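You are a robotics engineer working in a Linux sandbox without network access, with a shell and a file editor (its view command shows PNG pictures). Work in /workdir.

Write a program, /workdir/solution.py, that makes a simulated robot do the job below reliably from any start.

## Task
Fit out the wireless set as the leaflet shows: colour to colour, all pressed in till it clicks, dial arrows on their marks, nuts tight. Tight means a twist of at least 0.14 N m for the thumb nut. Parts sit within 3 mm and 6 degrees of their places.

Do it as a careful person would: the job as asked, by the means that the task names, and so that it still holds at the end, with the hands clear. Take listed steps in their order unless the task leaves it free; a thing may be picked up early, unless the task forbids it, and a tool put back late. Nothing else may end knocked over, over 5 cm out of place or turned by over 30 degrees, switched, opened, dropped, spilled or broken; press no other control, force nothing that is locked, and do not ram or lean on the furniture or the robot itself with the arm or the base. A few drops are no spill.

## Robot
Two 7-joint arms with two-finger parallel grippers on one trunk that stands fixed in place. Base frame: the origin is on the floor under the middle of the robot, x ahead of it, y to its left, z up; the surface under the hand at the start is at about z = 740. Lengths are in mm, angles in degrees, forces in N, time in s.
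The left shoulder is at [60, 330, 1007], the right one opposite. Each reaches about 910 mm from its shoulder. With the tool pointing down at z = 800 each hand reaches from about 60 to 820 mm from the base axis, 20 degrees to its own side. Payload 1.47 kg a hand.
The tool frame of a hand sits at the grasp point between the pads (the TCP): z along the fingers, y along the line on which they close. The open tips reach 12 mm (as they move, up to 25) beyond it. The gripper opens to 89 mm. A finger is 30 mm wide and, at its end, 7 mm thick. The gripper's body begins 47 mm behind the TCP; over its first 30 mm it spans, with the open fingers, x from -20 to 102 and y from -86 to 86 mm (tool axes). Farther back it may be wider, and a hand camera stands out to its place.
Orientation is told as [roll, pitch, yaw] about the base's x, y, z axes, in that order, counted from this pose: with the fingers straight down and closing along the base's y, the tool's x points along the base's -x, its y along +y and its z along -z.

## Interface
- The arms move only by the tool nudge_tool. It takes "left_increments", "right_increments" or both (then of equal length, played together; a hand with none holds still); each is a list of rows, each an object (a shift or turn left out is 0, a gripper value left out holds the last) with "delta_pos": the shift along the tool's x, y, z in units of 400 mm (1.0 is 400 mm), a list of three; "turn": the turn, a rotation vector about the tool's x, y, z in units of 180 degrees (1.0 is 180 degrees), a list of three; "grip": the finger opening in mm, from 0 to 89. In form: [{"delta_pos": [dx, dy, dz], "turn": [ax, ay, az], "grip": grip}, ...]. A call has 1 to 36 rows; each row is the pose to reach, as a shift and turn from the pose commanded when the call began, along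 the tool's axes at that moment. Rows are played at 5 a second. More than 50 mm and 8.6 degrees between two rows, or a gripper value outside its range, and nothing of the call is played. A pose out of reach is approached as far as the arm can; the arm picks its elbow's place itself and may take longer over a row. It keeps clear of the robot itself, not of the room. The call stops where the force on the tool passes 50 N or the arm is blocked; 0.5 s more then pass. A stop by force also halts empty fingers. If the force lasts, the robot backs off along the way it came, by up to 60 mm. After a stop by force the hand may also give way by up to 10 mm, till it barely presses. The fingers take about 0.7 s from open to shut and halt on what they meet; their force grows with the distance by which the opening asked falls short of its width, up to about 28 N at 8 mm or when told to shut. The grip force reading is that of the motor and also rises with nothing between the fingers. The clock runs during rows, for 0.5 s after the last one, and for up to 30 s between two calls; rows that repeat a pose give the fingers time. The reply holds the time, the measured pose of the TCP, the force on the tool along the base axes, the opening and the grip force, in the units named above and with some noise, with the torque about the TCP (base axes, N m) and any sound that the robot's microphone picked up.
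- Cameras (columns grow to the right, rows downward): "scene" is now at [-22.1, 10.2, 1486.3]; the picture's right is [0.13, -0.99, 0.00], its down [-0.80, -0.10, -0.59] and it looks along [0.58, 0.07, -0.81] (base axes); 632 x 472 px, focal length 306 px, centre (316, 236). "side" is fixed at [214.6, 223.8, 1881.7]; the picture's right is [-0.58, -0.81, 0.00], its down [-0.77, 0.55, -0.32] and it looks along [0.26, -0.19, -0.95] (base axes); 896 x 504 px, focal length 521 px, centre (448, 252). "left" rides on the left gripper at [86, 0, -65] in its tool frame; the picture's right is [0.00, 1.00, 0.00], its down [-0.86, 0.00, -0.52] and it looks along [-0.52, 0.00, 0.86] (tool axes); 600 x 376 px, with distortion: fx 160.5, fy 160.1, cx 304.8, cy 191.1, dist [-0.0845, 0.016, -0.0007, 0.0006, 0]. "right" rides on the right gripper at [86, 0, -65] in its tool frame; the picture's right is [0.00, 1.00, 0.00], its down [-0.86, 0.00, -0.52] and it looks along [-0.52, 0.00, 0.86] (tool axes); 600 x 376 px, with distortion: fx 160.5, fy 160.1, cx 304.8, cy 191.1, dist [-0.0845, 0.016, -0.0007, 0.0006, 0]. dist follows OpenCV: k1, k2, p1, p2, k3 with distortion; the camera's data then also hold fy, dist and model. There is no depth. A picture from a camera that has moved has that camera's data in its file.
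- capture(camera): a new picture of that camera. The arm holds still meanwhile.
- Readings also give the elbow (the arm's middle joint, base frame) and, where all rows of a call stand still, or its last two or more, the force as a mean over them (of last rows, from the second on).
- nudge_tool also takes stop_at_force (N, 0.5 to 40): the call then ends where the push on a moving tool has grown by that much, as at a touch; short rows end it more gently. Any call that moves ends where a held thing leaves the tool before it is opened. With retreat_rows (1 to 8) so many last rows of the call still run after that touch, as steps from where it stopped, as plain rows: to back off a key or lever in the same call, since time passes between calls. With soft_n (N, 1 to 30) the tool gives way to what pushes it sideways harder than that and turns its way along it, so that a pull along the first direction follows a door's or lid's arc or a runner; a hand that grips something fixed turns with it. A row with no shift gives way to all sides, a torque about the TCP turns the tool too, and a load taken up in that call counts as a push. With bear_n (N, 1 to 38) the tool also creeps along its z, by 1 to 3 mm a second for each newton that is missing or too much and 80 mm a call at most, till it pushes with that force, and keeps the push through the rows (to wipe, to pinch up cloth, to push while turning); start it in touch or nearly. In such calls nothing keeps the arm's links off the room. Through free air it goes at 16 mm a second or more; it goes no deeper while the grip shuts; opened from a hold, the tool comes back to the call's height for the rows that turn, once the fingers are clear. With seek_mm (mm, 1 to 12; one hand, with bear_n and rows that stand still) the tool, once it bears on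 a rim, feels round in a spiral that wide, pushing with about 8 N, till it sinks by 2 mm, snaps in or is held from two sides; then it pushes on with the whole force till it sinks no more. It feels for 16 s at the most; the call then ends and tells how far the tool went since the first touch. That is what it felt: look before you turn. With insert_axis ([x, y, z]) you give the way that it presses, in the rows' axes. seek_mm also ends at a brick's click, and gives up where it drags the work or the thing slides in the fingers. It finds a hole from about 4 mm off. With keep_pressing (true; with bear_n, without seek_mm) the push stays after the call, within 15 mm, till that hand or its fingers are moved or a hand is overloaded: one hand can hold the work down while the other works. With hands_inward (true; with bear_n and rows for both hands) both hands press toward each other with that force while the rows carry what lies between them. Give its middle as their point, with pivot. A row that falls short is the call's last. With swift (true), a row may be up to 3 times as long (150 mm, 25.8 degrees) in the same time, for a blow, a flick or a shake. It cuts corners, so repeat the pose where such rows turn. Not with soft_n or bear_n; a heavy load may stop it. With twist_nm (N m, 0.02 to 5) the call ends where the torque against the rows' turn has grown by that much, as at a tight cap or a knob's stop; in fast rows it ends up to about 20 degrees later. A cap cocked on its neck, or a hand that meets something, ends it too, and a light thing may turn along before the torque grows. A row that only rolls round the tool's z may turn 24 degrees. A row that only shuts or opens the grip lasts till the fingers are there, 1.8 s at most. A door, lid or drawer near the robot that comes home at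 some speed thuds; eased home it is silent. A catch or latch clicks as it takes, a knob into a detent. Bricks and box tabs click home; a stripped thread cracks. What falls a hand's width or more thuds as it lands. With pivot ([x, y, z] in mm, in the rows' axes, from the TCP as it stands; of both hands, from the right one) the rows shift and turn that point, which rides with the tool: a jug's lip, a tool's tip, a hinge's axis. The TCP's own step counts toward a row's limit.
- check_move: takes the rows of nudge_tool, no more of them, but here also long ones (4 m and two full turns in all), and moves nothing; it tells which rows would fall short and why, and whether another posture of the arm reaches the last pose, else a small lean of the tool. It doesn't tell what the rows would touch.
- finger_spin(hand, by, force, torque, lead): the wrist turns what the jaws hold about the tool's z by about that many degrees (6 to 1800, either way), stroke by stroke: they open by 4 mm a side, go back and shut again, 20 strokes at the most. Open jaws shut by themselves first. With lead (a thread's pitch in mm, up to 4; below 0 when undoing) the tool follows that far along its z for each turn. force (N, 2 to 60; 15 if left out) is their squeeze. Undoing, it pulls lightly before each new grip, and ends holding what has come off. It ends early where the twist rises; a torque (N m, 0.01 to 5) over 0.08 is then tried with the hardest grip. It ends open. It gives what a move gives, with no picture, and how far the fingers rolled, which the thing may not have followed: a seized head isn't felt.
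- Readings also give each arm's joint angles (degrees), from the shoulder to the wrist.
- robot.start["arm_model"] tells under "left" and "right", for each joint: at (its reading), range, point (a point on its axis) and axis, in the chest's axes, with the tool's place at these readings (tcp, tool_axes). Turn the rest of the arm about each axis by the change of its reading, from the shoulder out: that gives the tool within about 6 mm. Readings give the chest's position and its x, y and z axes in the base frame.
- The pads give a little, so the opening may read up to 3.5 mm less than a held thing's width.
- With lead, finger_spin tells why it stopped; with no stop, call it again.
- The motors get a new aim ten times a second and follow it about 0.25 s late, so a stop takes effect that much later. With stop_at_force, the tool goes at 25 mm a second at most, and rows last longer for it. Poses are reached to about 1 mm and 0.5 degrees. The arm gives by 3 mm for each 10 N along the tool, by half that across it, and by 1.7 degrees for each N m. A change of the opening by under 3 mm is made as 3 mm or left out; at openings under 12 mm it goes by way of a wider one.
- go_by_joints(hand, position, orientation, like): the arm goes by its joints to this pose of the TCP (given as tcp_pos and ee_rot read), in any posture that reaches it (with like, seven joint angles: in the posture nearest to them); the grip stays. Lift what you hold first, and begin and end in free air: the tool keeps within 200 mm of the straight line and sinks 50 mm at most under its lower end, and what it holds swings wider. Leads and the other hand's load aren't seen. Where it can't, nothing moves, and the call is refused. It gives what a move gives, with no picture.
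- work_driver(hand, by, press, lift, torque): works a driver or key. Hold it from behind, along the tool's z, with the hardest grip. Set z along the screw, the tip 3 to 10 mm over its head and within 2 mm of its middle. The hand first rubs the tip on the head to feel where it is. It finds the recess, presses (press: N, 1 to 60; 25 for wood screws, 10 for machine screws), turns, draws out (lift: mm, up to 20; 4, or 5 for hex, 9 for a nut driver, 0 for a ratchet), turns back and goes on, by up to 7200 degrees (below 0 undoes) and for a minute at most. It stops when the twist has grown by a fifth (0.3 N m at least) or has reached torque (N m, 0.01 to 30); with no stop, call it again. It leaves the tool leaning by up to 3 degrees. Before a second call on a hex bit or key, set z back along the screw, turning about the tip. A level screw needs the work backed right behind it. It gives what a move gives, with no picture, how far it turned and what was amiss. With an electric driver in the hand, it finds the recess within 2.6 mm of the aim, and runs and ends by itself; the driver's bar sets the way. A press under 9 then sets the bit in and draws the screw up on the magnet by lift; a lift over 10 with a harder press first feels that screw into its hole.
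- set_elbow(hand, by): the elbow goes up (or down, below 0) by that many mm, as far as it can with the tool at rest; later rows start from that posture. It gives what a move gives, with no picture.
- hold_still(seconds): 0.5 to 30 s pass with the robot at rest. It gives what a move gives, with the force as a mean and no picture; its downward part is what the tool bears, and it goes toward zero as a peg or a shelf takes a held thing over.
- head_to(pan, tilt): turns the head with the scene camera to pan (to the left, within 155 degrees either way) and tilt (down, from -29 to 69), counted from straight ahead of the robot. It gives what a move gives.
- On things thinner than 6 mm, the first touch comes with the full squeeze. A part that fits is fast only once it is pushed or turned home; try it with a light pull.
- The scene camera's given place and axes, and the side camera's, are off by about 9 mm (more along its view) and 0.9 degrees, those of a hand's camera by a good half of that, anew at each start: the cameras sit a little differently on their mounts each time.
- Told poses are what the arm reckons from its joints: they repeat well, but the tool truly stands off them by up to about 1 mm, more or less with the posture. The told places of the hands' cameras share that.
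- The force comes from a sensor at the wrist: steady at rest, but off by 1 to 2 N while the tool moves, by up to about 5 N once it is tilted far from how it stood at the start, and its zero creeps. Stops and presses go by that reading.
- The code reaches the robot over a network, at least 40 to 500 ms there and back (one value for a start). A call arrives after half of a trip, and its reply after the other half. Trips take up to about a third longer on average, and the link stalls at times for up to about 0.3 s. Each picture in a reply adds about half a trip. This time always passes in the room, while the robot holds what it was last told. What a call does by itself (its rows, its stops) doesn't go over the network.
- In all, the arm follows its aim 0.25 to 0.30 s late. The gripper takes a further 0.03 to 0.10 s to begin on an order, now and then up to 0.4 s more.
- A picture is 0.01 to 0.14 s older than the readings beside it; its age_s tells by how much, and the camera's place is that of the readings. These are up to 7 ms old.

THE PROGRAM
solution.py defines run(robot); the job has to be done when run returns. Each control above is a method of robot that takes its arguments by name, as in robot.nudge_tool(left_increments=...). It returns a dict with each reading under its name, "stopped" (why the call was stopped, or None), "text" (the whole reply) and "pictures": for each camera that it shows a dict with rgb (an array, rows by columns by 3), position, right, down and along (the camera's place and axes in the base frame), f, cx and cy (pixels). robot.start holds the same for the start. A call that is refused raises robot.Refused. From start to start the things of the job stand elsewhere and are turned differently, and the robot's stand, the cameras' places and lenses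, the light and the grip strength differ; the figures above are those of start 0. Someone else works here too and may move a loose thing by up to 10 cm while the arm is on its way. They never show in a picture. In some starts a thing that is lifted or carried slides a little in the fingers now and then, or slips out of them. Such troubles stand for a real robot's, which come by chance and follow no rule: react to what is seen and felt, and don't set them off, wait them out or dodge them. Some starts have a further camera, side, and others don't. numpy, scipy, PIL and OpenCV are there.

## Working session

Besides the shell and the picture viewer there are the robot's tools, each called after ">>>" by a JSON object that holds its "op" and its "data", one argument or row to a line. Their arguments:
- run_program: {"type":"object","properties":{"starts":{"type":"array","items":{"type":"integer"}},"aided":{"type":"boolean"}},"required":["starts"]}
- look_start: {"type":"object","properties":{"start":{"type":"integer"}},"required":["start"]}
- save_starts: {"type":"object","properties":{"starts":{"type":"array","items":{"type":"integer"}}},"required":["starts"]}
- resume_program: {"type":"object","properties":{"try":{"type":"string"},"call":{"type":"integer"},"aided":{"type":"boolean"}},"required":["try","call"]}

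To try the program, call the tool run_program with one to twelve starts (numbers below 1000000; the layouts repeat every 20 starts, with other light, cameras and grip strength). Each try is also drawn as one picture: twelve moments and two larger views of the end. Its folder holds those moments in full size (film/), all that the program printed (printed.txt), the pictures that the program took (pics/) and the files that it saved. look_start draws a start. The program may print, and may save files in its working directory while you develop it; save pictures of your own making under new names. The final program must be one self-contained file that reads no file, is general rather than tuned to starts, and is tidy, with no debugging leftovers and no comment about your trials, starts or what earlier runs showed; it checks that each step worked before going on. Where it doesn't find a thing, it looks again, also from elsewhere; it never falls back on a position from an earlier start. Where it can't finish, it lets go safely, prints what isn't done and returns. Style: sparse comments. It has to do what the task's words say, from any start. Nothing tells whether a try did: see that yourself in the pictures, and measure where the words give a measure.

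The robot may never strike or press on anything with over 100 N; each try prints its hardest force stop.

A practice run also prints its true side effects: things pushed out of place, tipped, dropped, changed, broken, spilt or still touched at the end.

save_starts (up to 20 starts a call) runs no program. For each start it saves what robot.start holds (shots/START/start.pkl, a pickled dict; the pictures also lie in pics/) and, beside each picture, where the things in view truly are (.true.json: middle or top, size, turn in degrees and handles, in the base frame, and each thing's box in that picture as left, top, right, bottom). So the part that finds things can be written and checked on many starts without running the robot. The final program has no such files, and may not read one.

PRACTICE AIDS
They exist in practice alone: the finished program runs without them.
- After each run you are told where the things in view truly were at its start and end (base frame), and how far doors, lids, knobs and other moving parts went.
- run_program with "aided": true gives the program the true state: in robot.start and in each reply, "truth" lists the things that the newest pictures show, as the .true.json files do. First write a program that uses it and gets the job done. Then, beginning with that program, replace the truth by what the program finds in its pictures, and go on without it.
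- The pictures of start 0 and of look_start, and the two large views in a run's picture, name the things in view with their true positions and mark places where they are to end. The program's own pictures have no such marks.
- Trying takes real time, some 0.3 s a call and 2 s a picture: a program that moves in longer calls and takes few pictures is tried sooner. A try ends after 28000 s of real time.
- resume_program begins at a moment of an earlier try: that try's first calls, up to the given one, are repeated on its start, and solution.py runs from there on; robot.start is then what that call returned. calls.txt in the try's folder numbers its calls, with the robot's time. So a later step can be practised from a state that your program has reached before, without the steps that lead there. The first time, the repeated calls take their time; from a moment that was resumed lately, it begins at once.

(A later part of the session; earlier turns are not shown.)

```bash
cd /workdir && cat src/j_arm.py src/m_look.py
```

```text
# ---------------------------------------------------------------- the arms

class Trouble(Exception):
    """A step did not work out."""


CAMERA = pose(np.array([[0, 1, 0], [-0.8551, 0, -0.5184], [-0.5184, 0, 0.8551]]).T, [86, 0, -65])
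BODY = np.array([(x, y, -63, 17) for x in (-6, 6) for y in (-33, 0, 33)]
                + [(0, -20, -105, 33), (0, 20, -105, 33), (0, 0, -145, 46), (0, 0, -200, 47), (0, 0, -255, 50), (92, 0, -74, 19), (62, 0, -105, 18)], float)
LIMB = np.array([np.eye(7)[a] * (1 - share) + np.eye(7)[b] * share
                 for a, b, share in ((4, 3, 0), (4, 3, 0.25), (4, 3, 0.5), (4, 3, 0.75), (4, 3, 1), (2, 0, 0.1), (2, 0, 0.5))])
LIMB_RADII = np.array([70, 62, 62, 62, 68, 62, 62.0])
TRUNK = post(75, 700, 1070, 60, 330) + post(75, 700, 1070, 60, -330) + post(60, 700, 1560, -30, 0) + box((-300, 160), (-700, 700), (0, 745))


def finger_spheres(width):
    """Centres and radii of spheres that fill both fingers; the first eight are the tips' corners."""
    finger = [(x, y, 0, 0) for x in (-15, 15) for y in (0, 7)] + [(x, 3.5, 3.5, 3.5) for x in (-11.5, -4, 4, 11.5)]
    finger += [(x, 4.5, back, 4.5) for x in (-10.5, 0, 10.5) for back in (12, 22, 33)]
    finger += [(x, 8.5, back, 8.5) for x in (-5, 5) for back in (48, 61)] + [(0, 19, 62, 10), (0, 31, 72, 11)]
    return np.array([(x, side * (width / 2 + y), tip_reach(width) - back, r) for x, y, back, r in finger for side in (-1, 1)])


def clearance(frames, spheres, world):
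    return np.min(world.distance(carry(frames, spheres[..., :3])) - spheres[..., 3], axis=-1)


def balls(centres, radii):
    return Solids(pose(pos=centres), np.outer(radii, (0.95, 0.95, 0.9)), np.ones(len(radii)))


class Arm:
    def __init__(self, robot, hand, state):
        self.robot, self.hand, self.state, self.camera = robot, hand, state, Camera()
        self.kin = Kinematics(robot.start["arm_model"][hand], pose(np.array(state["chest axes"]).T, state["chest position"]))
        self.side = np.sign(self.kin.shoulder[1])
        self.aim, self.stopped, self.load, self.hold, self.grasp = self.tool, None, None, None, None

    @property
    def tool(self):
        return pose(from_angles(self.state[f"{self.hand}_ee_rot"]), self.state[f"{self.hand}_tcp_pos"])

    @property
    def q(self):
        return np.array(self.state[f"{self.hand}_joint angles"], float)

    @property
    def width(self):
        return self.state[f"{self.hand}_grip_width"]

    @property
    def clicks(self):
        return self.state["clicks"]

    def call(self, control, **arguments):
        try:
            reply = getattr(self.robot, control)(**arguments)
        except self.robot.Refused as refusal:
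            raise Trouble(f"{control} was refused: {refusal}") from None
        self.state.update({key: value for key, value in reply.items() if key.startswith(HANDS)})
        self.state["clicks"] += any(line.startswith("heard") and ("snap" in line or "click" in line) for line in reply["text"].splitlines())
        self.stopped = reply["stopped"]
        if self.load:
            self.load.frame = self.tool @ self.hold

    def capture(self):
        return View(self.camera, self.robot.capture(camera=self.hand)["pictures"][self.hand], self.tool, self.width)

    def rows(self, targets, grip=None, step=30.0):
        """Rows that lead from the commanded pose through the targets."""
        frames = [self.aim]
        for target in targets:
            start, way = frames[-1], untwist(inverse(frames[-1]) @ target)
            count = int(max(1, np.ceil(np.linalg.norm(way[:3]) / step), np.ceil(np.linalg.norm(way[3:]) / min(8, step))))
            frames += [between(start, target, (k + 1) / count) for k in range(count)]
        if len(frames) > 37:
            return self.rows(targets, grip, step * 1.1)
        ways = [untwist(inverse(self.aim) @ frame) for frame in frames[1:]]
        extra = {} if grip is None else {"grip": float(np.clip(grip, 0, 89))}
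        return [{"delta_pos": (way[:3] / 400).tolist(), "turn": (way[3:] / 180).tolist(), **extra} for way in ways]

    def arrive(self, target):
        miss = untwist(inverse(target) @ self.tool)
        there = not self.stopped and np.linalg.norm(miss[:3]) < 1.6 and np.linalg.norm(miss[3:]) < 1
        self.aim = target if there else self.tool
        return there

    def nudge(self, *targets, grip=None, step=30.0, **options):
        """Move in straight lines; gives whether the tool got there."""
        self.call("nudge_tool", **{f"{self.hand}_increments": self.rows(targets, grip, step)}, **options)
        return self.arrive(targets[-1])

    def move(self, *targets, grip=None, step=10.0):
        """Move through free air, and make up for a miss."""
        if not (self.nudge(*targets, grip=grip, step=step) or self.stopped):
            self.nudge(targets[-1], step=step)
        if self.stopped:
            raise Trouble(f"the {self.hand} hand was stopped: {self.stopped}")

    def bear(self, force, seek):
        """Feel downward for a hole and push into it."""
        down = (-self.aim[2, :3]).tolist()
        self.call("nudge_tool", **{f"{self.hand}_increments": self.rows([self.aim] * 3)}, bear_n=force, seek_mm=seek, insert_axis=down)
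        self.aim = self.tool

    def grip(self, width):
        self.call("nudge_tool", **{f"{self.hand}_increments": [{"grip": float(np.clip(width, 0, 89))}]})

    def spheres(self):
        load = [] if self.load is None else [np.pad(carry(self.hold, self.load.kind.shape.skin[::5, :3]), ((0, 0), (0, 1)), constant_values=3)]
        return np.concatenate([finger_spheres(self.width)[np.r_[0:8, 34:46]], BODY] + load)

    def solids(self):
        limb = balls(LIMB @ self.kin.forward(self.q)[1], LIMB_RADII)
        hand = (gripper_solids(self.width) + balls(BODY[6:, :3], BODY[6:, 3])).moved(self.tool)
        return limb + hand + (self.load.solids if self.load else Solids())

    def limb_clearance(self, places, world):
        return np.min((world + TRUNK).distance(LIMB[:5] @ places) - LIMB_RADII[:5], axis=-1)

    def reach(self, tools, world, near=None, step=10.0, cling=1.0):
        """For each tool pose the cost of its best posture (infinite without one), and that posture."""
        costs, best = np.full(len(tools), np.inf), np.zeros((len(tools), 7))
        index, q, slack = self.kin.postures(tools, step) if len(tools) else ([], None, None)
        if not len(index):
            return costs, best
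        places, room = self.kin.forward(q)[1], np.minimum(q - self.kin.low, self.kin.high - q)
        cost = (np.sum((np.maximum(25 - room, 0) / 12) ** 2, axis=1) + (np.maximum(30 - slack, 0) / 16) ** 2
                + (np.maximum(20 - np.abs(q[:, 5]), 0) / 12) ** 2 + (np.maximum(1300 - places[:, 3, 2], 0) / 170) ** 2
                + (np.maximum(8 - np.abs(q[:, 1]), 0) / 8) ** 2 + (q[:, 2] / 80) ** 2 + np.abs(q[:, 4]) / 200)
        if near is not None:
            cost += cling * (np.max(np.abs(q - near), axis=1) / 100 + np.sum(np.abs(q - near)[:, :6], axis=1) / 300)
        order = np.lexsort((cost, index))
        order = order[(np.arange(len(order)) - np.searchsorted(index[order], index[order]) < 6) & (slack[order] > 4) & (room[order].min(axis=1) > 6)]
        order = order[self.limb_clearance(places[order], world[world.halves.max(axis=1) > 50]) > 8][::-1]
        costs[index[order]], best[index[order]] = cost[order], q[order]
        return costs, best

    def clear_way(self, a, b, world, bounds):
        """Whether the joints can turn evenly from a to b without the arm coming nearer to things than it must."""
        tools, places = self.kin.forward(np.linspace(a, b, int(np.max(np.abs(b - a)) / 4) + 3))
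        gap = np.minimum(clearance(tools, self.spheres(), world + TRUNK), self.limb_clearance(places, world))
        gone = np.linspace(0, 1, len(gap)) * (np.linalg.norm(tools[-1, :3, 3] - tools[0, :3, 3]) + np.max(np.abs(b - a)))
        need = np.minimum(25, np.minimum(gap[0] - 3 + 0.15 * gone, gap[-1] - 3 + 0.15 * gone[::-1]))
        return np.all(gap >= need) and (bounds is None or np.all(bounds(tools[:, :3, 3]) | (np.minimum(gone, gone[::-1]) < 70)))

    def find_way(self, goal, world, bounds):
        """Postures by which to pass to the goal, if need be high above the work."""
        start = self.q
        if self.clear_way(start, goal, world, bounds):
            return [goal]
        lifts = []
        for q, tool in zip((start, goal), self.kin.forward([start, goal])[0]):
            inward = unit((np.array([480, self.side * 100, 0]) - tool[:3, 3]) * (1, 1, 0))
            tools = shifted(tool, np.array([(up * Z + aside * inward) for up in (50, 110, 190, 280) for aside in (0, 60, 140)]))
            cost, found = self.reach(tools, world, q, 4.0)
            good = np.isfinite(cost) & (clearance(tools, self.spheres(), world + TRUNK) > 15)
            lifts.append([q] + [via for via in found[good] if self.clear_way(q, via, world, None)])
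        tools = pose(spin(Z, np.arange(0, 360, 45))[:, None] @ TOOL_DOWN, [(430, self.side * y, 1080) for y in (0, 180, 360)]).reshape(-1, 4, 4)
        cost, found = self.reach(tools, world, (start + goal) / 2)
        ways = [[a, b] for a in lifts[0] for b in lifts[1]]
        ways += [[a, via, b] for a in lifts[0][::3] for b in lifts[1][::3] for via in found[np.isfinite(cost)]]

        def length(way):
            turns = np.max(np.abs(np.diff([start, *way, goal], axis=0)), axis=1)
            return turns.sum() + 40 * np.sum(turns > 0)

        ways.sort(key=length)
        for limits in (bounds, None):
            for way in ways[:300]:
                if all(self.clear_way(a, b, world, limits) for a, b in zip(way, way[1:])):
                    return [q for q in way if q is not start and q is not goal] + [goal]
        raise Trouble("no clear way")

    def swing(self, q, tool):
        """Go by the joints, in stages short enough to keep near straight lines."""
        path, turn = self.kin.forward(np.linspace(self.q, q, 11))[0], np.abs(q - self.q).max()
        points = path[:, :3, 3]
        bulge = np.linalg.norm(points - np.linspace(points[0], points[-1], 11), axis=1).max()
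        if bulge < 140 and points[:, 2].min() > points[[0, -1], 2].min() - 30:
            with suppress(Trouble):
                self.call("go_by_joints", hand=self.hand, position=tool[:3, 3].tolist(), orientation=to_angles(tool[:3, :3]), like=q.tolist())
                return self.arrive(tool)
        if turn < 30:
            return self.nudge(*path[2:-1:2], tool, step=20)
        half = (self.q + q) / 2
        self.swing(half, path[5])
        if not self.stopped and np.abs(self.q - half).max() < 15:
            self.swing(q, tool)

    def travel(self, q, tool, world, bounds=None):
        """Follow a clear way to the tool pose, planning anew where the arm strays from it."""
        for _ in range(3):
            for via in self.find_way(q, world, bounds):
                self.swing(via, tool if via is q else self.kin.forward(via)[0])
                if self.stopped:
                    raise Trouble(f"the {self.hand} arm was stopped: {self.stopped}")
                if np.abs(self.q - via).max() > 15:
                    break
            miss = untwist(inverse(tool) @ self.tool)
            if np.abs(miss).max() < 5:
                return
        raise Trouble(f"the {self.hand} arm did not get there")


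# ---------------------------------------------------------------- looking

PARKED, MOST_SWEEPS = (330, 440, 1130), 15
VALVE_KEY = Shape(2).block((12.7, 13.1), (-1.5, 1.5), (-35, -21), "white").block((13, 19.5), (-1.5, 1.5), (-38.5, -35.5), "white")


def eye_pose(eye, yaw, down):
    """The tool pose that brings its camera to this place, looking along the yaw and so many degrees down."""
    rot = spin(Z, yaw) @ spin(Y, np.subtract(down, 58.8)) @ TOOL_DOWN
    return pose(rot, eye - turned(rot, CAMERA[:3, 3]))


def stiff(shift, turn, rot=np.eye(3)):
    """A stiffness for refine, from how far a pose may be off along and about the axes of rot."""
    axes = np.kron(np.eye(2), rot)
    return axes @ np.diag(4 / np.square(np.r_[np.broadcast_to(shift, 3), np.broadcast_to(turn, 3)])) @ axes.T


def corrected(view, seen, true):
    """The view, moved so that what it showed at one frame lies at the other."""
    view = copy(view)
    view.told = true @ inverse(seen) @ view.told
    return view


def unseen_side(views, place):
    return 0.7 * Z - unit(sum((unit(view.eye - place) for view in views), 0 * Z) * (1, 1, 0))


def best_spin(kind, frame, views, cover, span=180):
    """The frame spun about its axis to where the arrow or key shows, and how plainly it shows."""
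    views = [corrected(view, shifted(frame, seen[:3, 3] - frame[:3, 3]), frame) for view in views
             for seen in refine(kind.shape, frame[None], [view], (2, 1.5, 1), cover, stiff(1.0, 0.2))]
    shape, cover = (VALVE_KEY, cover + kind.shape.solids.grown(-1).moved(frame)) if kind.sort == "valve" else (kind.shape, cover)
    frames = frame @ pose(spin(Z, np.arange(-span, span, 1.0)))
    scores = np.sqrt(edge_score(shape, frames, views, cover) * skin_score(shape, frames, views, cover))
    return frames[ndimage.gaussian_filter1d(scores, 2).argmax()], scores.max()


class Lookout:
    """Keeps track of where things are, and moves the arms among them."""

    def __init__(self, robot):
        state = dict(robot.start, clicks=0)
        self.arms = [Arm(robot, hand, state) for hand in HANDS]
        self.parts = [Part(seat.kind) for seat in leaflet()]
        self.room, self.planner, self.ghosts, self.sweeps = None, None, [], 0

    def other(self, arm):
        return self.arms[arm is self.arms[0]]

    def loose(self):
        return [part for part in self.parts if not part.seat]

    def world(self, arm):
        things = self.planner.world() if self.planner else box((200, 1500), (-1500, 1500), (0, 1010))
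        return things + self.other(arm).solids()

    def cover(self, part):
        """What may hide the part from a camera."""
        return self.planner.world(part).grown(-0.7).near(part.frame[:3, 3], 200)

    def go(self, arm, tool, then=None):
        """Travel to the tool pose, in a posture that also suits the pose that is to follow."""
        world = self.world(arm)
        first, (q,) = arm.reach((tool if then is None else then)[None], world, arm.q, 2.5)
        second, (q,) = arm.reach(tool[None], world, q, 1.25, 6.0)
        if np.isinf(first + second):
            raise Trouble("out of reach")
        arm.travel(q, tool, world, self.room.inside if arm.load else None)

    def park(self, arm):
        place = np.multiply(PARKED, (1, arm.side, 1))
        if np.linalg.norm(arm.tool[:3, 3] - place) > 20:
            tools = pose(spin(Z, np.arange(0, 360, 30)) @ TOOL_DOWN, place)
            self.go(arm, tools[arm.reach(tools, Solids(), arm.q, cling=3.0)[0].argmin()])

    def use(self, arm):
        """Have the other arm keep out of this one's way."""
        if not self.other(arm).load:
            self.park(self.other(arm))

    def peek(self, arm, tool, room=0.0):
        """A picture from this pose, raised till the hand has so much room; none if the arm can't get there."""
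        with suppress(Trouble):
            if arm.load:
                return []
            self.use(arm)
            if arm.width < 85:
                arm.grip(89)
            tools = shifted(tool, np.outer(np.arange(0, 150, 5), Z))
            self.go(arm, tools[np.argmax(clearance(tools, arm.spheres(), self.planner.world()) > room)])
            return [arm.capture()]
        return []

    def overview(self):
        """Views from high above, and the case's frame as they show it."""
        views = []
        for x, apart, yaw, down in ((314, 330, 0, 59), (560, 340, 180, 79), (480, 250, 180, 85), (640, 420, 180, 70)):
            for arm in self.arms:
                with suppress(Trouble):
                    self.go(arm, eye_pose([x, 70 + arm.side * apart, 1160], yaw, down))
                    views.append(arm.capture())
            if len(views) >= 4:
                case, likeness = spot_case(views)
                if likeness > 0.2:
                    return views, case
        raise Trouble("the set was not found")

    def view_panel(self, case):
        views = []
        for arm in self.arms:
            for yaw, down in ((-100, 60), (-140, 85), (180, 50), (130, 85), (90, 75)):
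                eye = case[:3, 3] + (-20, 80 * arm.side, PANEL) - 195 * spin(Z, arm.side * yaw) @ spin(Y, down) @ X
                views += self.peek(arm, eye_pose(np.minimum(eye, (self.room.far - 45, 1e4, 1e4)), arm.side * yaw, down), 38)
        return views

    def survey(self):
        """Find the set, tune the cameras on its panel, and find the parts."""
        views, case = self.overview()
        room = self.room = Room(case)
        room.extras = box((0, 1500), (-1500, 1500), (0, 865))
        self.planner = Planner(room, self.arms, self.parts)
        close = self.view_panel(case)
        room.case, agreeing = calibrate(close, case, [arm.camera for arm in self.arms])
        if agreeing.mean() < 0.5:
            raise Trouble("the panel was not recognised")
        for arm in self.arms:
            balance(close, room.case, arm.camera)
        room.trays = np.array([find_tray(views, room.case, end) for end in (-1, 1)])
        low = self.sweep()
        room.measure(views + low)
        room.measure_back(views + low, Solids())
        self.find(self.parts, low)
        found = [part for part in self.parts if part.frame is not None]
        room.measure_back(views + low, union(part.solids for part in found))
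        room.holders = union(HOLDERS[part.kind.name].moved(levelled(part.kind, part.frame)) for part in found
                             if part.kind.name in HOLDERS and room.level(part.frame[:3, 3]) == TRAY)

    def sweep(self):
        """Low views all over the table, from other places each time."""
        (_, right, _), (far, left, _) = self.room.spread()
        ahead, aside, down = ((0, 0, 74), (-40, 70, 88), (20, -60, 58))[self.sweeps % 3]
        self.sweeps += 1
        xs, ys = far + ahead - np.array([50, 150, 250, 350]), np.linspace(left + 30, right - 30, 6) + aside
        lanes = [(self.arms[0], ys[2::-1]), (self.arms[1], ys[3:])]
        return [view for arm, own in lanes for lane, y in enumerate(own) for x in xs[::(-1) ** lane]
                for view in self.peek(arm, eye_pose([x, y, 898 + down], 180, down), 10)]

    def find(self, parts, views, near=None, ghosts=()):
        """Look for these parts in the views, all over the table or about a place, but not where the ghosts are."""
        room = self.room
        low, high = np.array([room.near, room.right, 0]), np.array([room.far + 70, room.left, PANEL + 1 if self.sweeps > 1 else TRAY + 1])
        if near is not None:
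            low, high = np.maximum(low, near - 170), np.r_[np.minimum(high, near + 170)[:2], PANEL + 1]
        for part in parts:
            part.frame = None
        if parts and views and np.all(high - low > 40):
            find_parts(parts, [part for part in self.parts if part not in parts] + list(ghosts), views, room, low, high)

    def look(self, place, size, count, without=(), wanted=(), downs=(35, 52, 70), distances=(90, 125, 170)):
        """Pictures of a place from several sides, the first ones from about the wanted directions."""
        yaw, down, distance, aside, lower = np.array(list(itertools.product(range(0, 360, 30), downs, distances, (-35, 0, 35), (0, 15)))).T
        rays, arms = spin(Z, yaw) @ spin(Y, down) @ X, [arm for arm in self.arms if not arm.load]
        eyes = place - rays * (distance + size)[:, None]
        tools, spheres = eye_pose(eyes, yaw + aside, down + lower), np.r_[finger_spheres(89)[np.r_[0:8, 34:46]], BODY]
        points, holder = place + np.r_[circle(5) * 0.6, [0.4 * Z]] * size, union(arm.solids() for arm in self.arms if arm.load)
        cover = self.planner.world(*without).grown(-0.7) + union(gripper_solids(arm.width).moved(arm.tool) for arm in self.arms if arm.load)
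        cost = distance / 40 + np.abs(aside) / 50 + 8 * cover.near(place, 200).hide(*np.broadcast_arrays(points, eyes[:, None])).mean(axis=1)
        tips = carry(tools, spheres[:8, :3])
        cost[(clearance(tools, spheres, self.planner.world() + holder.grown(10) + TRUNK) < 15) | np.any(tips[..., 2] < self.room.level(tips) + 40, axis=1)] = np.inf
        views, wanted = [], list(wanted)
        for _ in range(count + 4):
            total = cost + (angle_between(-rays, wanted[len(views)]) / 12 if len(views) < len(wanted) else 0)
            best = np.argsort(total)[:200]
            costs = np.array([arm.reach(tools[best], self.room.walls() + holder, arm.q)[0] + total[best]
                              + 2 * (bool(views) and arm.camera is not views[-1].camera) for arm in arms])
            if np.isinf(costs.min()):
                break
            pick = best[costs.min(axis=0).argmin()]
            new = self.peek(arms[costs.min(axis=1).argmin()], tools[pick])
            cost += (9 if new else 2) * np.maximum(1 - angle_between(rays, rays[pick]) / 100, 0) ** 2
            cost[pick], views = np.inf, views + new
            if len(views) == count:
                break
        return views

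    def size_up(self, part, views):
        """Fit the part afresh near where it was taken to be; gives whether it is there."""
        kind, place = part.kind, part.frame[:3, 3]
        cover, ground = self.cover(part), self.planner.ground(part).near(place, 90)
        if not views:
            return False
        fits = [polish(kind, part.frame[None], views, cover, ground)]
        if fits[0][1] < kind.sure or kind.sort in ("nut", "knob", "dial", "plug"):
            patch = kind.patches[0]
            fits.append(fit_at(kind, patch, carry(fits[0][0], patch.anchors).mean(axis=0), views, cover, ground))
        frame, part.score = max(fits, key=lambda fit: fit[1])
        there = part.score > kind.sure * max(0.6, 0.8 - 0.05 * part.troubles)
        if there:
            part.frame = frame
        return there

    def inspect(self, part):
        """Make sure of the poses of the part and its neighbours from close by; gives whether its arrow or key, if any, is known too."""
        kind, place, axis = part.kind, part.frame[:3, 3], part.frame[:3, 2]
        ends = [axis + 0.6 * Z, 0.6 * Z - axis] if kind.name == "knob" and abs(axis[2]) < 0.6 else []
        views = self.look(place, kind.size, 3, without=[part], wanted=ends)
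        there = self.size_up(part, views)
        if 0.5 * kind.sure < part.score < 0.9 * kind.sure:
            views += self.look(place, kind.size, 2, without=[part], wanted=[unseen_side(views, place)])
            there = self.size_up(part, views)
        if not there:
            self.lose(part)
            self.seek_near(part, place)
            raise Trouble(f"the {kind.name} was not where it had been seen")
        for other in self.loose():
            if other is not part and other.solids.distance(place) < kind.size + 35 and not self.size_up(other, views):
                frame = other.frame
                self.find([other], views, place)
                other.frame = other.frame if other.frame is not None and other.score > other.kind.sure else frame
        return not kind.keyed or (part.frame[2, 2] > (0.97 if kind.sort == "valve" else 0.3) and self.find_key(part, views))

    def find_key(self, part, views):
        """Spin the part's frame to its arrow or key; gives whether that was seen."""
        kind, place = part.kind, part.frame[:3, 3]
        for _ in range(3):
            frame, plainness = best_spin(kind, part.frame, views, self.cover(part))
            if plainness > 0.3:
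                break
            views += self.look(place, kind.size, 1, without=[part], wanted=[unseen_side(views, place)])
        else:
            return False
        if kind.sort == "valve":
            views += self.look(carry(frame, [(17, 0, -32)])[0], 10, 1, without=[part], wanted=[frame[:3, 0] + 0.7 * Z])
            frame = best_spin(kind, frame, views, self.cover(part), 25)[0]
        part.frame = frame
        return True

    def lose(self, part):
        self.ghosts.append(Part(part.kind, part.frame))
        part.frame = None

    def seek_near(self, part, place):
        place = place * (1, 1, 0) + (self.room.level(place) + 15) * Z
        self.find([part], self.look(place, 70, 4, downs=(55, 75), distances=(130, 160)), place)

    def follow_case(self, views, start=None, reaches=(5, 3, 2)):
        """The case's frame as these views show it, if they do."""
        cover = union(part.solids for part in self.parts).grown(1).moved(inverse(self.room.case))
        case, agreeing = calibrate(views, self.room.case if start is None else start, (), reaches, cover)
        return (case, True) if agreeing.sum() > 25 and agreeing.mean() > 0.5 else (self.room.case, False)

    def review(self):
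        """Sweep the table again: follow the case, check the loose parts and look for the missing ones."""
        views, room = self.sweep(), self.room
        close = best_views(views, room.case[:3, 3] + PANEL * Z, Solids(), 6)
        case, seen = self.follow_case(close)
        if not seen:
            case = self.follow_case(close, spot_case(close)[0], (12, 8, 5, 3, 2))[0]
        for part in self.parts:
            if part.seat:
                part.frame = case @ inverse(room.case) @ part.frame
        room.case = case
        lost = [part for part in self.loose() if part.frame is None or not self.size_up(part, best_views(views, part.frame[:3, 3], self.cover(part), 6))]
        self.find(lost, views, ghosts=self.ghosts)
        self.ghosts = []

    def locate(self, kind):
        """The loose part of this kind that was seen best; sweeps the table for it if need be."""
        for tries in range(4):
            seen = [part for part in self.loose() if part.kind is kind and part.frame is not None]
            if seen:
                return max(seen, key=lambda part: part.score - part.troubles / 10)
            if tries < 3 and self.sweeps < MOST_SWEEPS:
                self.review()
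        return None
```

```bash
cd /workdir && cat src/k_grasp.py src/l_plan.py dev/wrap.py dev/trace.py mk.sh lg.sh
```

```text
# ---------------------------------------------------------------- grasps

def stretch_of(low, high):
    """Contact points along a part's axis, and the length that each stands for."""
    count = max(3, round((high - low) / 2))
    return np.outer(low + (np.arange(count) + 0.5) / count * (high - low), Z), (high - low) / count


def annulus(inner, outer, step):
    points = level_grid(pose(), outer, outer, 0, step).reshape(-1, 3)
    radii = np.linalg.norm(points, axis=1)
    return points[(radii >= inner) & (radii <= outer)][:, (0, 2, 1)], step ** 2 / 8


def grips_of(name):
    """Where the pads can take a part: the turn that brings y onto the closing line, the width, the contact, and a cost."""
    across, endwise, sideways = np.eye(3), spin(X, 90), spin(Z, 90)
    if name == "link":
        return [(across, 16, (np.array([(x, 0, z) for x in range(-44, 45, 4) for z in (-1.5, 0, 1.5)]), 1.6), 0)]
    if name.endswith("coil"):
        radius, (line, length) = COIL_RADII[name.split()[0]], stretch_of(-9, 9)
        return [(sideways, 19, annulus(15, radius - 1, 4), 0), (across, 2 * radius, (line[:, ::-1], length), 0.8)]
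    if name.endswith("valve"):
        widest = 31 if name.startswith("orange") else 20
        return [(across, 43.5, (stretch_of(widest - 5, widest + 5)[0], 2.8), 0)]
    if name.endswith("plug"):
        return [(across, 14, stretch_of(-7, 17), 0), (endwise, 37.7, annulus(0, 3, 1.5), 2)]
    return {"nut": [(across, 21.7, stretch_of(-3.3, 7.5), 0), (across, 14, stretch_of(-7.5, -3.3), 0), (endwise, 15, annulus(2.5, 7, 2), 1)],
            "cartridge": [(across, 12.2, stretch_of(-27, 27), 0)],
            "knob": [(across, 24, stretch_of(-11.3, 10.6), 0), (endwise, 22.8, annulus(3, 11, 3), 1)],
            "dial": [(across, 34.4, stretch_of(-7, 10.3), 0), (across, 61.6, (stretch_of(-11.3, -9.8)[0], 1.5), 2)]}[name]


class Grasps:
    """The tool poses in which a kind of part can be held, in the part's frame; each stands for all its copies about z."""
    GAP = 3.0

    def __init__(self, kind):
        self.copies = pose(spin(Z, np.arange(0, 360, 15 if kind.round else 180)))
        grips, rows = grips_of(kind.name), []
        for way, ((turn, width, (points, length), extra), lean) in enumerate(itertools.product(grips, range(0, 360, 15))):
            rot, fingers, found = spin(Y, lean) @ TOOL_DOWN, finger_spheres(width), []
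            across, deep = points @ rot[:, 0], points @ rot[:, 2]
            middle = points.mean(axis=0) * (width != 37.7) @ rot[:, 0]
            for aside, depth in itertools.product(np.arange(-40, 41, 4), (2.5, 3.5, 5, 7, 9, 12, 16, 21, 28)):
                u, d = across - middle - aside, deep.min() + depth - deep
                contact = np.clip(np.minimum(15 - np.abs(u), np.minimum(d, 37 - d)), 0, 5) / 5 * length
                if contact.sum() > 0.9:
                    origin = rot @ (middle + aside, 0, deep.min() + depth - tip_reach(width))
                    centre = turn @ (contact @ points) / contact.sum()
                    cost = extra + 1.5 * np.log(max(1, 14 / contact.sum())) + abs(contact @ u) / contact.sum() / 20 + np.linalg.norm(centre) / 50
                    found.append((cost + abs(depth - 16) / 100, pose(turn @ rot, turn @ origin), width, way, centre))
            gaps_left = clearance(np.array([row[1] for row in found]), np.r_[fingers, BODY[:6]], kind.shape.solids) if found else []
            found = sorted((row for row, gap in zip(found, gaps_left) if gap > -0.7), key=lambda row: row[0])
            rows += found[:3] + found[3::1 + len(found) // 28]
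        self.cost, self.frames, self.width, self.way, self.centre = (np.array(column) for column in zip(*rows))
        self.fingers = np.array([np.r_[finger_spheres(width)[:8], finger_spheres(width + 2 * self.GAP)] for width in self.width])
        self.leaders = np.unique(self.way, return_index=True)[1]
        self.way = np.searchsorted(self.way[self.leaders], self.way)

    def frame(self, index):
        copy, k = np.divmod(index, len(self.frames))
        return self.copies[copy] @ self.frames[k]

    def judge(self, frame, world, arms, steepest=95.0, ease=60.0):
        """The cost of each grasp [arm, copy, grasp] with the part at this frame, tilts costing more the less the ease."""
        tools = (frame @ self.copies)[:, None] @ self.frames[self.leaders]
        tilt, place = angle_between(tools[..., :3, 2], -Z), frame[:3, 3]
        world, ways = world.near(place, 700), np.full((len(arms),) + tilt.shape, np.inf)
        wide, close = (world + TRUNK).near(place, 330), world.near(place, 135)
        free = tilt <= steepest
        free[free] = clearance(tools[free], BODY, wide) > -15
        for k, arm in enumerate(arms):
            ways[k][free] = arm.reach(shifted(tools[free], 40 * Z), world)[0] + (tilt[free] / ease) ** 2
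        cost = ways[:, :, self.way] + self.cost
        copy, k = np.nonzero(np.isfinite(cost).any(axis=0))
        tools = (frame @ self.copies)[copy] @ self.frames[k]
        tops = close.frames[:, 2, 3] + close.halves[:, 2]
        flat = (np.abs(close.frames[:, 2, 2]) > 0.999) & (close.halves[:, 0] > 50) & (tops < place[2])
        low = clearance(tools, self.fingers[k, :16], close[flat])
        copy, k, tools, low = (column[low > 0.7] for column in (copy, k, tools, low))
        near = np.minimum(clearance(tools, self.fingers[k], close[~flat]), 4 + clearance(tools, self.fingers[k], close[flat]))
        body = clearance(tools, BODY, wide)
        risk = np.full(cost.shape[1:], np.inf)
        risk[copy, k] = np.where((near > 0.7) & (body > 3), np.maximum(2 - low, 0) / 2 + (np.maximum(5 - near, 0) / 3) ** 2 + (np.maximum(15 - body, 0) / 10) ** 2, np.inf)
        return cost + risk

    def apart(self, first, second):
        """How far two grippers keep from each other when they hold the part by these grasps."""
        relative = inverse(self.frame(first)) @ self.frame(second)
        first, second = np.broadcast_arrays(first % len(self.frames), second % len(self.frames))
        gap = np.full(len(relative), -1.0)
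        for width in np.unique(self.width[first]):
            pick = (self.width[first] == width) & (relative[:, 2, 2] < 0.3)
            hand = gripper_solids(width) + gripper_solids(width + 10)[1:] + balls(BODY[6:, :3], BODY[6:, 3])
            gap[pick] = clearance(relative[pick], self.fingers[second[pick], :24], hand[:9])
            pick &= gap > 1.5
            gap[pick] = np.minimum(clearance(relative[pick], self.fingers[second[pick]], hand), clearance(relative[pick], BODY, hand) / 3)
        return gap

    def hand_over(self, taking, giving, dice):
        """The cheapest pair of grasps, out of these two tables of costs, in which two hands can hold the part at once."""
        options = []
        for table in (taking, giving):
            ranks = (table + dice.uniform(0, 0.3, table.shape)).argsort(axis=0).argsort(axis=0)
            options.append(np.flatnonzero(np.isfinite(table) & (ranks < 4)))
        if not (len(options[0]) and len(options[1])):
            return np.inf, None, None
        first, second = (dice.choice(option, 6000) for option in options)
        for sweep in range(5):
            gap = self.apart(first, second)
            cost = np.where(gap > 1.8, taking.flat[first] + giving.flat[second] + (np.maximum(6 - gap, 0) / 3) ** 2, np.inf)
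            best = cost.min(), first[cost.argmin()], second[cost.argmin()]
            if np.isinf(best[0]):
                break
            first, second = np.broadcast_arrays(*((options[0], best[2]) if sweep % 2 else (best[1], options[1])))
        return best


# ---------------------------------------------------------------- planning

@dataclass(eq=False)
class Seat:
    """Where a part belongs, in the case's frame; how far above that it enters, and below what height it is surely in."""
    kind: Kind
    frame: np.ndarray
    entry: float
    snug: float
    done: bool = False

    @property
    def force(self):
        return 10 if self.kind.name in ("link", "nut") else 38


def leaflet():
    upright = np.eye(3)
    steps = [("link", np.mean(STUDS, axis=0), 829.5, 17, 5, upright)]
    steps += [("nut", stud, 839.2, 12, 9, upright) for stud in STUDS]
    steps += [("cartridge", CLIPS, 828, 15, 6, spin(Y, 90))]
    steps += [("knob", shaft, 832, 13, 8, upright) for shaft in KNOB_SHAFTS]
    steps += [("dial", shaft, 832, 13, 8, upright) for shaft in DIAL_SHAFTS]
    steps += [(f"{paint} plug", place, 839.2, 11, 6.5, upright) for paint, *place in PLUG_SOCKETS]
    steps += [(f"{paint} coil", place, 844.5 + COIL_RADII[paint], 12, 7, upright) for paint, *place in COIL_SOCKETS]
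    steps += [(f"{paint} valve", place, 867, 17, 4.5, spin(Z, -90)) for paint, *place in VALVE_SOCKETS]
    return [Seat(KINDS[name], pose(rot, [*place, z]), entry, snug) for name, place, z, entry, snug, rot in steps]


@dataclass
class Grip:
    arm: Arm
    frame: np.ndarray
    width: float


@dataclass
class Move:
    """A part's way from where it lies to a seat or a resting place, by one grip or by two with a change of hands."""
    cost: float = np.inf
    grips: tuple = ()
    target: np.ndarray = None
    seat: Seat = None


class Planner:
    def __init__(self, room, arms, parts):
        self.room, self.arms, self.parts, self.dice = room, arms, parts, np.random.default_rng(0)

    def ground(self, *without):
        held = [arm.load for arm in self.arms]
        return self.room.ground() + union(part.solids for part in self.parts if part not in (*without, *held))

    def world(self, *without):
        return self.ground(*without) + self.room.fittings() + self.room.walls()

    def takings(self, part, *without):
        """The costs of the grasps where the part lies; those like the ones that missed it cost more."""
        start, grasps = levelled(part.kind, part.frame), part.kind.grasps
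        cost, tools = grasps.judge(start, self.world(part, *without), self.arms), (start @ grasps.copies)[:, None] @ grasps.frames
        for tool in part.missed:
            lean, roll = (angle_between(tools[..., :3, k], tool[:3, k]) for k in (2, 1))
            cost += 3 * np.exp(-(lean ** 2 + wrap(roll, 180) ** 2) / 30 ** 2)
        return cost

    def join(self, part, taking, giving, target, keyed):
        """The best move, given the costs of the grasps where the part lies and at the target."""
        grasps, spare = part.kind.grasps, inverse(part.frame) @ levelled(part.kind, part.frame)
        free = giving if keyed else np.broadcast_to(giving.min(axis=1, keepdims=True), giving.shape)
        total = taking + free
        arm, index = np.divmod(total.argmin(), total[0].size)
        cost, holds = total.min(), [(arm, index)]
        for first, second in ((0, 1), (1, 0)):
            if taking[first].min() + free[second].min() + 4.5 < cost:
                pair, take, give = grasps.hand_over(taking[first], free[second], self.dice)
                if pair + 3 < cost:
                    cost, holds = pair + 3, [(first, take), (second, give)]
        if np.isinf(cost):
            return Move()
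        arm, (copy, k) = holds[-1][0], np.divmod(holds[-1][1], len(grasps.frames))
        if not keyed:
            target = target @ grasps.copies[giving[arm, :, k].argmin()] @ inverse(grasps.copies[copy])
        grips = [Grip(self.arms[arm], spare @ grasps.frame(index), grasps.width[index % len(grasps.frames)]) for arm, index in holds]
        return Move(cost, grips, target @ inverse(spare))

    def resting_places(self, part, tilt, toward, world, count=5):
        """Poses in open places on the table, the trays or the panel, the handiest first."""
        room, shape = self.room, part.kind.shape
        points = shape.hull @ spin(Y, tilt).T
        radius, height = np.linalg.norm(points[:, :2], axis=1).max(), -points[:, 2].min()
        spots = level_grid(pose(pos=[(room.near + room.far) / 2, (room.left + room.right) / 2, 0]),
                           (room.far - room.near) / 2, (room.left - room.right) / 2, 0, 15).reshape(-1, 3)
        spots[:, 2] = room.level(spots)
        rims = spots[:, None] + circle(8) * (radius + 12)
        spots = spots[np.all((room.level(rims) == spots[:, 2:]) & room.inside(rims, 20), axis=1)]
        distances = world.distances(spots + 10 * Z)
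        rise = world.frames[:, 2, 3] + dot(np.abs(world.frames[:, 2, :3]), world.halves) - spots[:, 2:]
        space, elbow_room = (np.where(rise > least, distances, 1e3).min(axis=1) - radius for least in (2, 60))
        cost = np.linalg.norm(spots - toward, axis=1) / 250 - np.minimum(space, 50) / 25 - np.minimum(elbow_room, 130) / 50 + (spots[:, 2] > TRAY)
        chosen = []
        for spot in spots[space > 8][np.argsort(cost[space > 8])]:
            if len(chosen) < count and all(np.linalg.norm(spot - other) > 110 for other in chosen):
                chosen.append(spot)
        yaws = (0,) if tilt % 180 == 0 and part.kind.round else (0, 180, 90, 270)
        return [pose(spin(Z, yaw) @ spin(Y, tilt), spot + height * Z) for spot in chosen for yaw in yaws]

    def route(self, part, seat, ready=True):
        """The next move that brings the part toward its seat; one that is not ready has to be stood up first."""
        kind, grasps, world = part.kind, part.kind.grasps, self.world(part)
        start, taking = levelled(kind, part.frame), self.takings(part)
        if np.isinf(taking.min()):
            return Move()
        keyed = kind.keyed and ready
        home = self.room.case @ seat.frame @ (inverse(part.frame) @ start if keyed else pose())
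        lever = np.linalg.norm((grasps.centre @ seat.frame[:3, :3].T)[:, :2], axis=1) / 15
        homes = [home, home @ REVERSE][:1 + (kind.name == "cartridge")]
        givings = [grasps.judge(frame, world, self.arms, {"nut": 1, "valve": 31}.get(kind.sort, 65), 38) + lever for frame in homes]
        best = min((self.join(part, taking, giving, frame, keyed) for frame, giving in zip(homes, givings) if ready), key=lambda move: move.cost, default=Move())
        best.seat, onward = seat, np.min(givings, axis=(0, 2))
        for rest in self.resting_places(part, kind.rests[0], (start + home)[:3, 3] / 2, world) if best.cost > 8 else ():
            there = grasps.judge(rest, world, self.arms)
            rest_of_way = np.min(there.min(axis=1) + onward) + 1
            if np.isinf(rest_of_way) and np.isinf(best.cost):
                rest_of_way = there.min() + 30
            if taking.min() + there.min() + rest_of_way < best.cost:
                move = self.join(part, taking, there, rest, False)
                move.cost += rest_of_way
                best = min(best, move, key=lambda move: move.cost)
            if best.cost < taking.min() + onward.min() + 9:
                break
        return best

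    def put_aside(self, part, away_from):
        """A move that lays the part down in the open, much as it lies now."""
        kind, world = part.kind, self.world(part)
        start = levelled(kind, part.frame)
        taking, best = self.takings(part), Move()
        tilt = kind.rests[(spin(Y, np.array(kind.rests))[:, 2] @ start[2, :3]).argmax()]
        tilts = dict.fromkeys([kind.rests[0]] if kind.sort == "coil" or tilt == 46 else [kind.rests[0], tilt])
        for tilt in tilts if np.isfinite(taking.min()) else ():
            for rest in self.resting_places(part, tilt, start[:3, 3], world + post(90, TABLE, PANEL, *away_from[:2]), 3):
                best = min(best, self.join(part, taking, kind.grasps.judge(rest, world, self.arms), rest, False), key=lambda move: move.cost)
                if best.cost < taking.min() + 6:
                    return best
        return best

    def in_the_way(self, part):
        """Loose neighbours without which the part could be taken much more safely, the worst first."""
        def best(*without):
            return self.takings(part, *without).min()

        near = [other for other in self.parts if other is not part and not other.seat and other.solids.distance(part.frame[:3, 3]) < 90]
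        if not near or best(*near) + 4 >= best():
            return []
        return sorted(near, key=lambda other: (best(other), other.solids.distance(part.frame[:3, 3])))




# ================================================================ DEV WRAPPER
import os, pickle, time, traceback, functools
np.set_printoptions(precision=1, suppress=True, linewidth=200)
LOG = open('log.txt', 'w'); EVENTS = []; DEPTH = [0]; STATE = {'n': 0, 't': 0, 'truth': [], 'job': None}
def log(*a): print(' ' * DEPTH[0] + ' '.join(map(str, a)), file=LOG, flush=True)
def claim(n=40):
    for k in range(n):
        try: os.close(os.open(f'/tmp/claim_{k}', os.O_CREAT | os.O_EXCL)); return k
        except FileExistsError: pass
    return 0
class Proxy:
    def __init__(s, r): s.r = r; s.start = r.start; s.Refused = r.Refused
    def __getattr__(s, name):
        def f(**kw):
            t = time.time(); STATE['n'] += 1
            if STATE['t'] > 4000: raise RuntimeError('too long')
            try: r = getattr(s.r, name)(**kw)
            except s.r.Refused as e:
                log('REFUSED', name, str(e)[:90], *([np.round(kw['like']), 'from', np.round(STATE['q' + kw['hand']])] if 'like' in kw else [])); raise
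            if r.get('truth'): STATE['truth'] = r['truth']
            if name == 'capture': return r
            STATE['t'] = r['time']; STATE.update({'q' + h: r[h + '_joint angles'] for h in HANDS})
            if 'like' in kw and np.abs(np.subtract(kw['like'], STATE['q' + kw['hand']])).max() > 8: log('STRAYED', np.round(kw['like']), np.round(STATE['q' + kw['hand']]))
            h = kw.get('hand') or ('left' if 'left_increments' in kw else 'right')
            extra = [l[:110] for l in r['text'].split('\n') if l and not l.startswith(('left_', 'right_', 'time', 'chest', 'head pan', 'stopped', 'truth')) and 'joints allow' not in l and 'camera moved' not in l]
            opts = {k: v for k, v in kw.items() if k in ('stop_at_force', 'bear_n', 'seek_mm', 'twist_nm', 'by')}
            log(f"#{STATE['n']} {name[:5]} {h[0]} t={r['time']:.0f}", np.array(r[h + '_tcp_pos']), np.round(r[h + '_ee_rot']), 'F', np.array(r[h + '_contact_force']), 'g', r[h + '_grip_width'],
                opts or '', (r['stopped'] or '').replace('stopped in row','row').replace('; the commanded pose is now the measured one','').replace(' hand)',')')[:70], extra or '', '%.0fs' % (time.time() - t))
            return r
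        return f
def fr(f):
    if f is None: return 'None'
    return f"{f[:3, 3]} z{(f[:3, 2] * 100).round().astype(int)} x{np.degrees(np.arctan2(f[1, 0], f[0, 0])):.0f}"
def truth_of(part):
    if part.frame is None: return ''
    c = [t for t in STATE['truth'] if 'centre' in t and part.kind.name in t['name']]
    if not c: return ''
    t = min(c, key=lambda t: np.linalg.norm(t['centre'] - part.frame[:3, 3]))
    return f"| T-off {np.array(t['centre']) - part.frame[:3, 3]} " + ' '.join(f'{k}={t[k]}' for k in t if k in ('turn', 'tilt', 'turn_deg', 'tilt_deg', 'yaw'))
def brief(x):
    if isinstance(x, Part): return f'<{x.kind.name} {fr(x.frame)} s={x.score:.2f} {truth_of(x)}>'
    if isinstance(x, Arm): return x.hand + (' ' + brief(x.load) if x.load else '')
    if isinstance(x, Seat): return f'seat {x.kind.name}'
    if isinstance(x, Grip): return f'grip {x.arm.hand} w{x.width:.0f} {fr(x.frame)}'
    if isinstance(x, Move): return f'move {x.cost:.1f} {[brief(g) for g in x.grips]} -> {fr(x.target)} {"SEAT" if x.seat else "REST"}'
    if isinstance(x, View): return f'v{x.n}'
    if isinstance(x, Kind): return x.name
    if isinstance(x, np.ndarray): return fr(x) if x.shape == (4, 4) else str(x) if x.size < 5 else f'arr{x.shape}'
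    if isinstance(x, (list, tuple)): return '[' + ' '.join(map(brief, x[:5])) + ']'
    if isinstance(x, float): return f'{x:.2f}'
    if isinstance(x, Solids): return ''
    return str(x)[:60]
def plain(x):
    if isinstance(x, Part): return ('part', x.kind.name, x.frame, x.score, x.seat is not None)
    if isinstance(x, Arm): return ('arm', x.hand, x.tool, x.width, x.hold, plain(x.load), x.q)
    if isinstance(x, View): return ('view', x.n)
    if isinstance(x, Seat): return ('seat', x.kind.name, x.frame)
    if isinstance(x, Kind): return ('kind', x.name)
    if isinstance(x, Grip): return ('grip', x.arm.hand, x.frame, x.width)
    if isinstance(x, Move): return ('move', x.cost, plain(x.grips), x.target, x.seat is not None)
    if isinstance(x, (list, tuple)): return [plain(y) for y in x]
    if isinstance(x, Solids): return None
    return x
def dump():
    j = STATE['job']
    if j and j.room:
        r = j.room; sol = lambda s: (s.frames, s.halves, s.rounded)
        pickle.dump(dict(events=EVENTS, views=VIEWS, cams={a.hand: (a.camera.mount, a.camera.steel) for a in j.arms},
                         room=dict(holders=sol(r.holders), case=r.case, trays=r.trays, extras=sol(r.extras), back=sol(r.back), near=r.near, far=r.far, left=r.left, right=r.right),
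                         start={k: v for k, v in j.arms[0].robot.start.items() if k != 'pictures'}), open('events.pkl', 'wb'))
def traced(owner, name, after=True):
    f = getattr(owner, name) if owner else globals()[name]
    @functools.wraps(f)
    def g(*a, **k):
        args = a[1:] if owner else a
        if owner in (Fitter, Lookout, Handler): STATE['job'] = a[0]
        before = [brief(x) for x in args]; log('>', name, *before); DEPTH[0] += 1; c = time.process_time()
        ev = dict(name=name, n0=STATE['n'], args=plain(args), parts=plain(STATE['job'].parts) if STATE['job'] else None); EVENTS.append(ev)
        try:
            r = f(*a, **k)
        except Trouble as e:
            DEPTH[0] -= 1; log('!', name, 'TROUBLE', e); ev.update(n1=STATE['n'], trouble=str(e)); dump(); raise
        DEPTH[0] -= 1; ev.update(n1=STATE['n'], after=plain(args), result=plain(r), truth=STATE['truth'])
        if after: log('<', name, '' if r is None else brief(r), *[brief(x) for x, b in zip(args, before) if brief(x) != b], 'cpu %.1f' % (time.process_time() - c))
        if name in ('advance', 'survey'): dump()
        return r
    setattr(owner, name, g) if owner else globals().__setitem__(name, g)
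VIEWS = {}
_capture = Arm.capture
def capture(self):
    v = _capture(self); v.n = STATE['n']; VIEWS[v.n] = (self.hand, v.tool, self.width)
    off = np.linalg.norm(v.told[:3, 3] - (v.tool @ CAMERA)[:3, 3])
    return v
Arm.capture = capture
_init = Trouble.__init__
def _trouble(self, *a): _init(self, *a); log('~', str(a[0])[:100]) if 'refused' not in a[0] else None
Trouble.__init__ = _trouble
for _n in TRACE_LOOK.split(): traced(Lookout, _n)
for _n in TRACE_FIT.split(): traced(Fitter, _n)
for _n in TRACE_HAND.split(): traced(Handler, _n)
traced(None, 'fit_hold')
for _n in ('route', 'put_aside', 'in_the_way'): traced(Planner, _n)
traced(None, 'best_spin')
_leaflet, _run = leaflet, run
def run(robot):
    k = claim(); log('BEGIN', k, time.strftime('%X'), os.getcwd())
    try:
        if SUBSETS:
            seats = leaflet(); seats = [seats[i] for i in SUBSETS[k % len(SUBSETS)]]
            Fitter(Proxy(robot)).fit_out(seats)
            print([(s.kind.name, s.done) for s in seats])
        else: _run(Proxy(robot))
    except Exception:
        log(traceback.format_exc()); print(traceback.format_exc()[-500:])
    dump()
    import resource
    log('END', time.strftime('%X'), 'cpu %.0f' % time.process_time(), 'rss', resource.getrusage(resource.RUSAGE_SELF).ru_maxrss // 1024, 't', STATE['t'])


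TRACE_LOOK = 'survey sweep find inspect size_up seek_near find_key review'
TRACE_HAND = 'close_on study_hold let_go hand_over lay_down recover'
TRACE_FIT = 'advance insert press_home tighten height_in set_arrow'
# mk.sh [SUBSETS expr | clean]
cd /workdir; rm -f /tmp/claim_*
cat src/*.py > solution.py
if [ "$1" != clean ]; then (cat dev/trace.py; echo "SUBSETS = ${1:-None}"; cat dev/wrap.py) >> solution.py; fi
python -c "import ast;ast.parse(open('solution.py').read())"; wc -l solution.py
# lg.sh RUN from to [m] : decisions only (with m: moves too)
f=$(ls -d /workdir/runs/*$1 | tail -1)/log.txt
c() { sed -E "s/stopped in row [0-9]+ \((left|right) hand\): //; s/it sank and bears again, or is held from two sides; the com[a-z]*/SANK/; s/the (left|right) tool went since the first touch://; s/the force on the tool changed by as much as was/FORCE/; s/\[ +/[/g; s/([0-9.]) +/\1 /g; s/stop_at_force/saf/; s/'//g; s/ cpu [0-9.]+//; s/ [0-9]+s$//; s/\. / /g; s/\.\]/]/g; s/F \[-?0(\.[0-9])? -?0(\.[0-9])? -?0(\.[0-9])?\] //"; }
if [ "$4" = m ]; then grep -n "" $f | sed -n "${2},${3}p" | c | cut -c1-${W:-200}; else grep -n "" $f | sed -n "${2},${3}p" | grep -vE "^[0-9]+: *#[0-9]+ (go_by|nudge).*[0-9]   +[0-9]+s$" | grep -vE "> (size_up|follow_case|best_spin|let_go|study_hold|route|find|sweep|close_on|insert|height_in|press_home|recover|survey|fit_hold|inspect|in_the_way|put_aside|review|lay_down|tighten|seek_near)|< (let_go|advance|sweep|inspect|recover|survey|find |fit_hold|study_hold|review)|STRAYED|REFUSED" | c | cut -c1-${W:-200}; fi
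```

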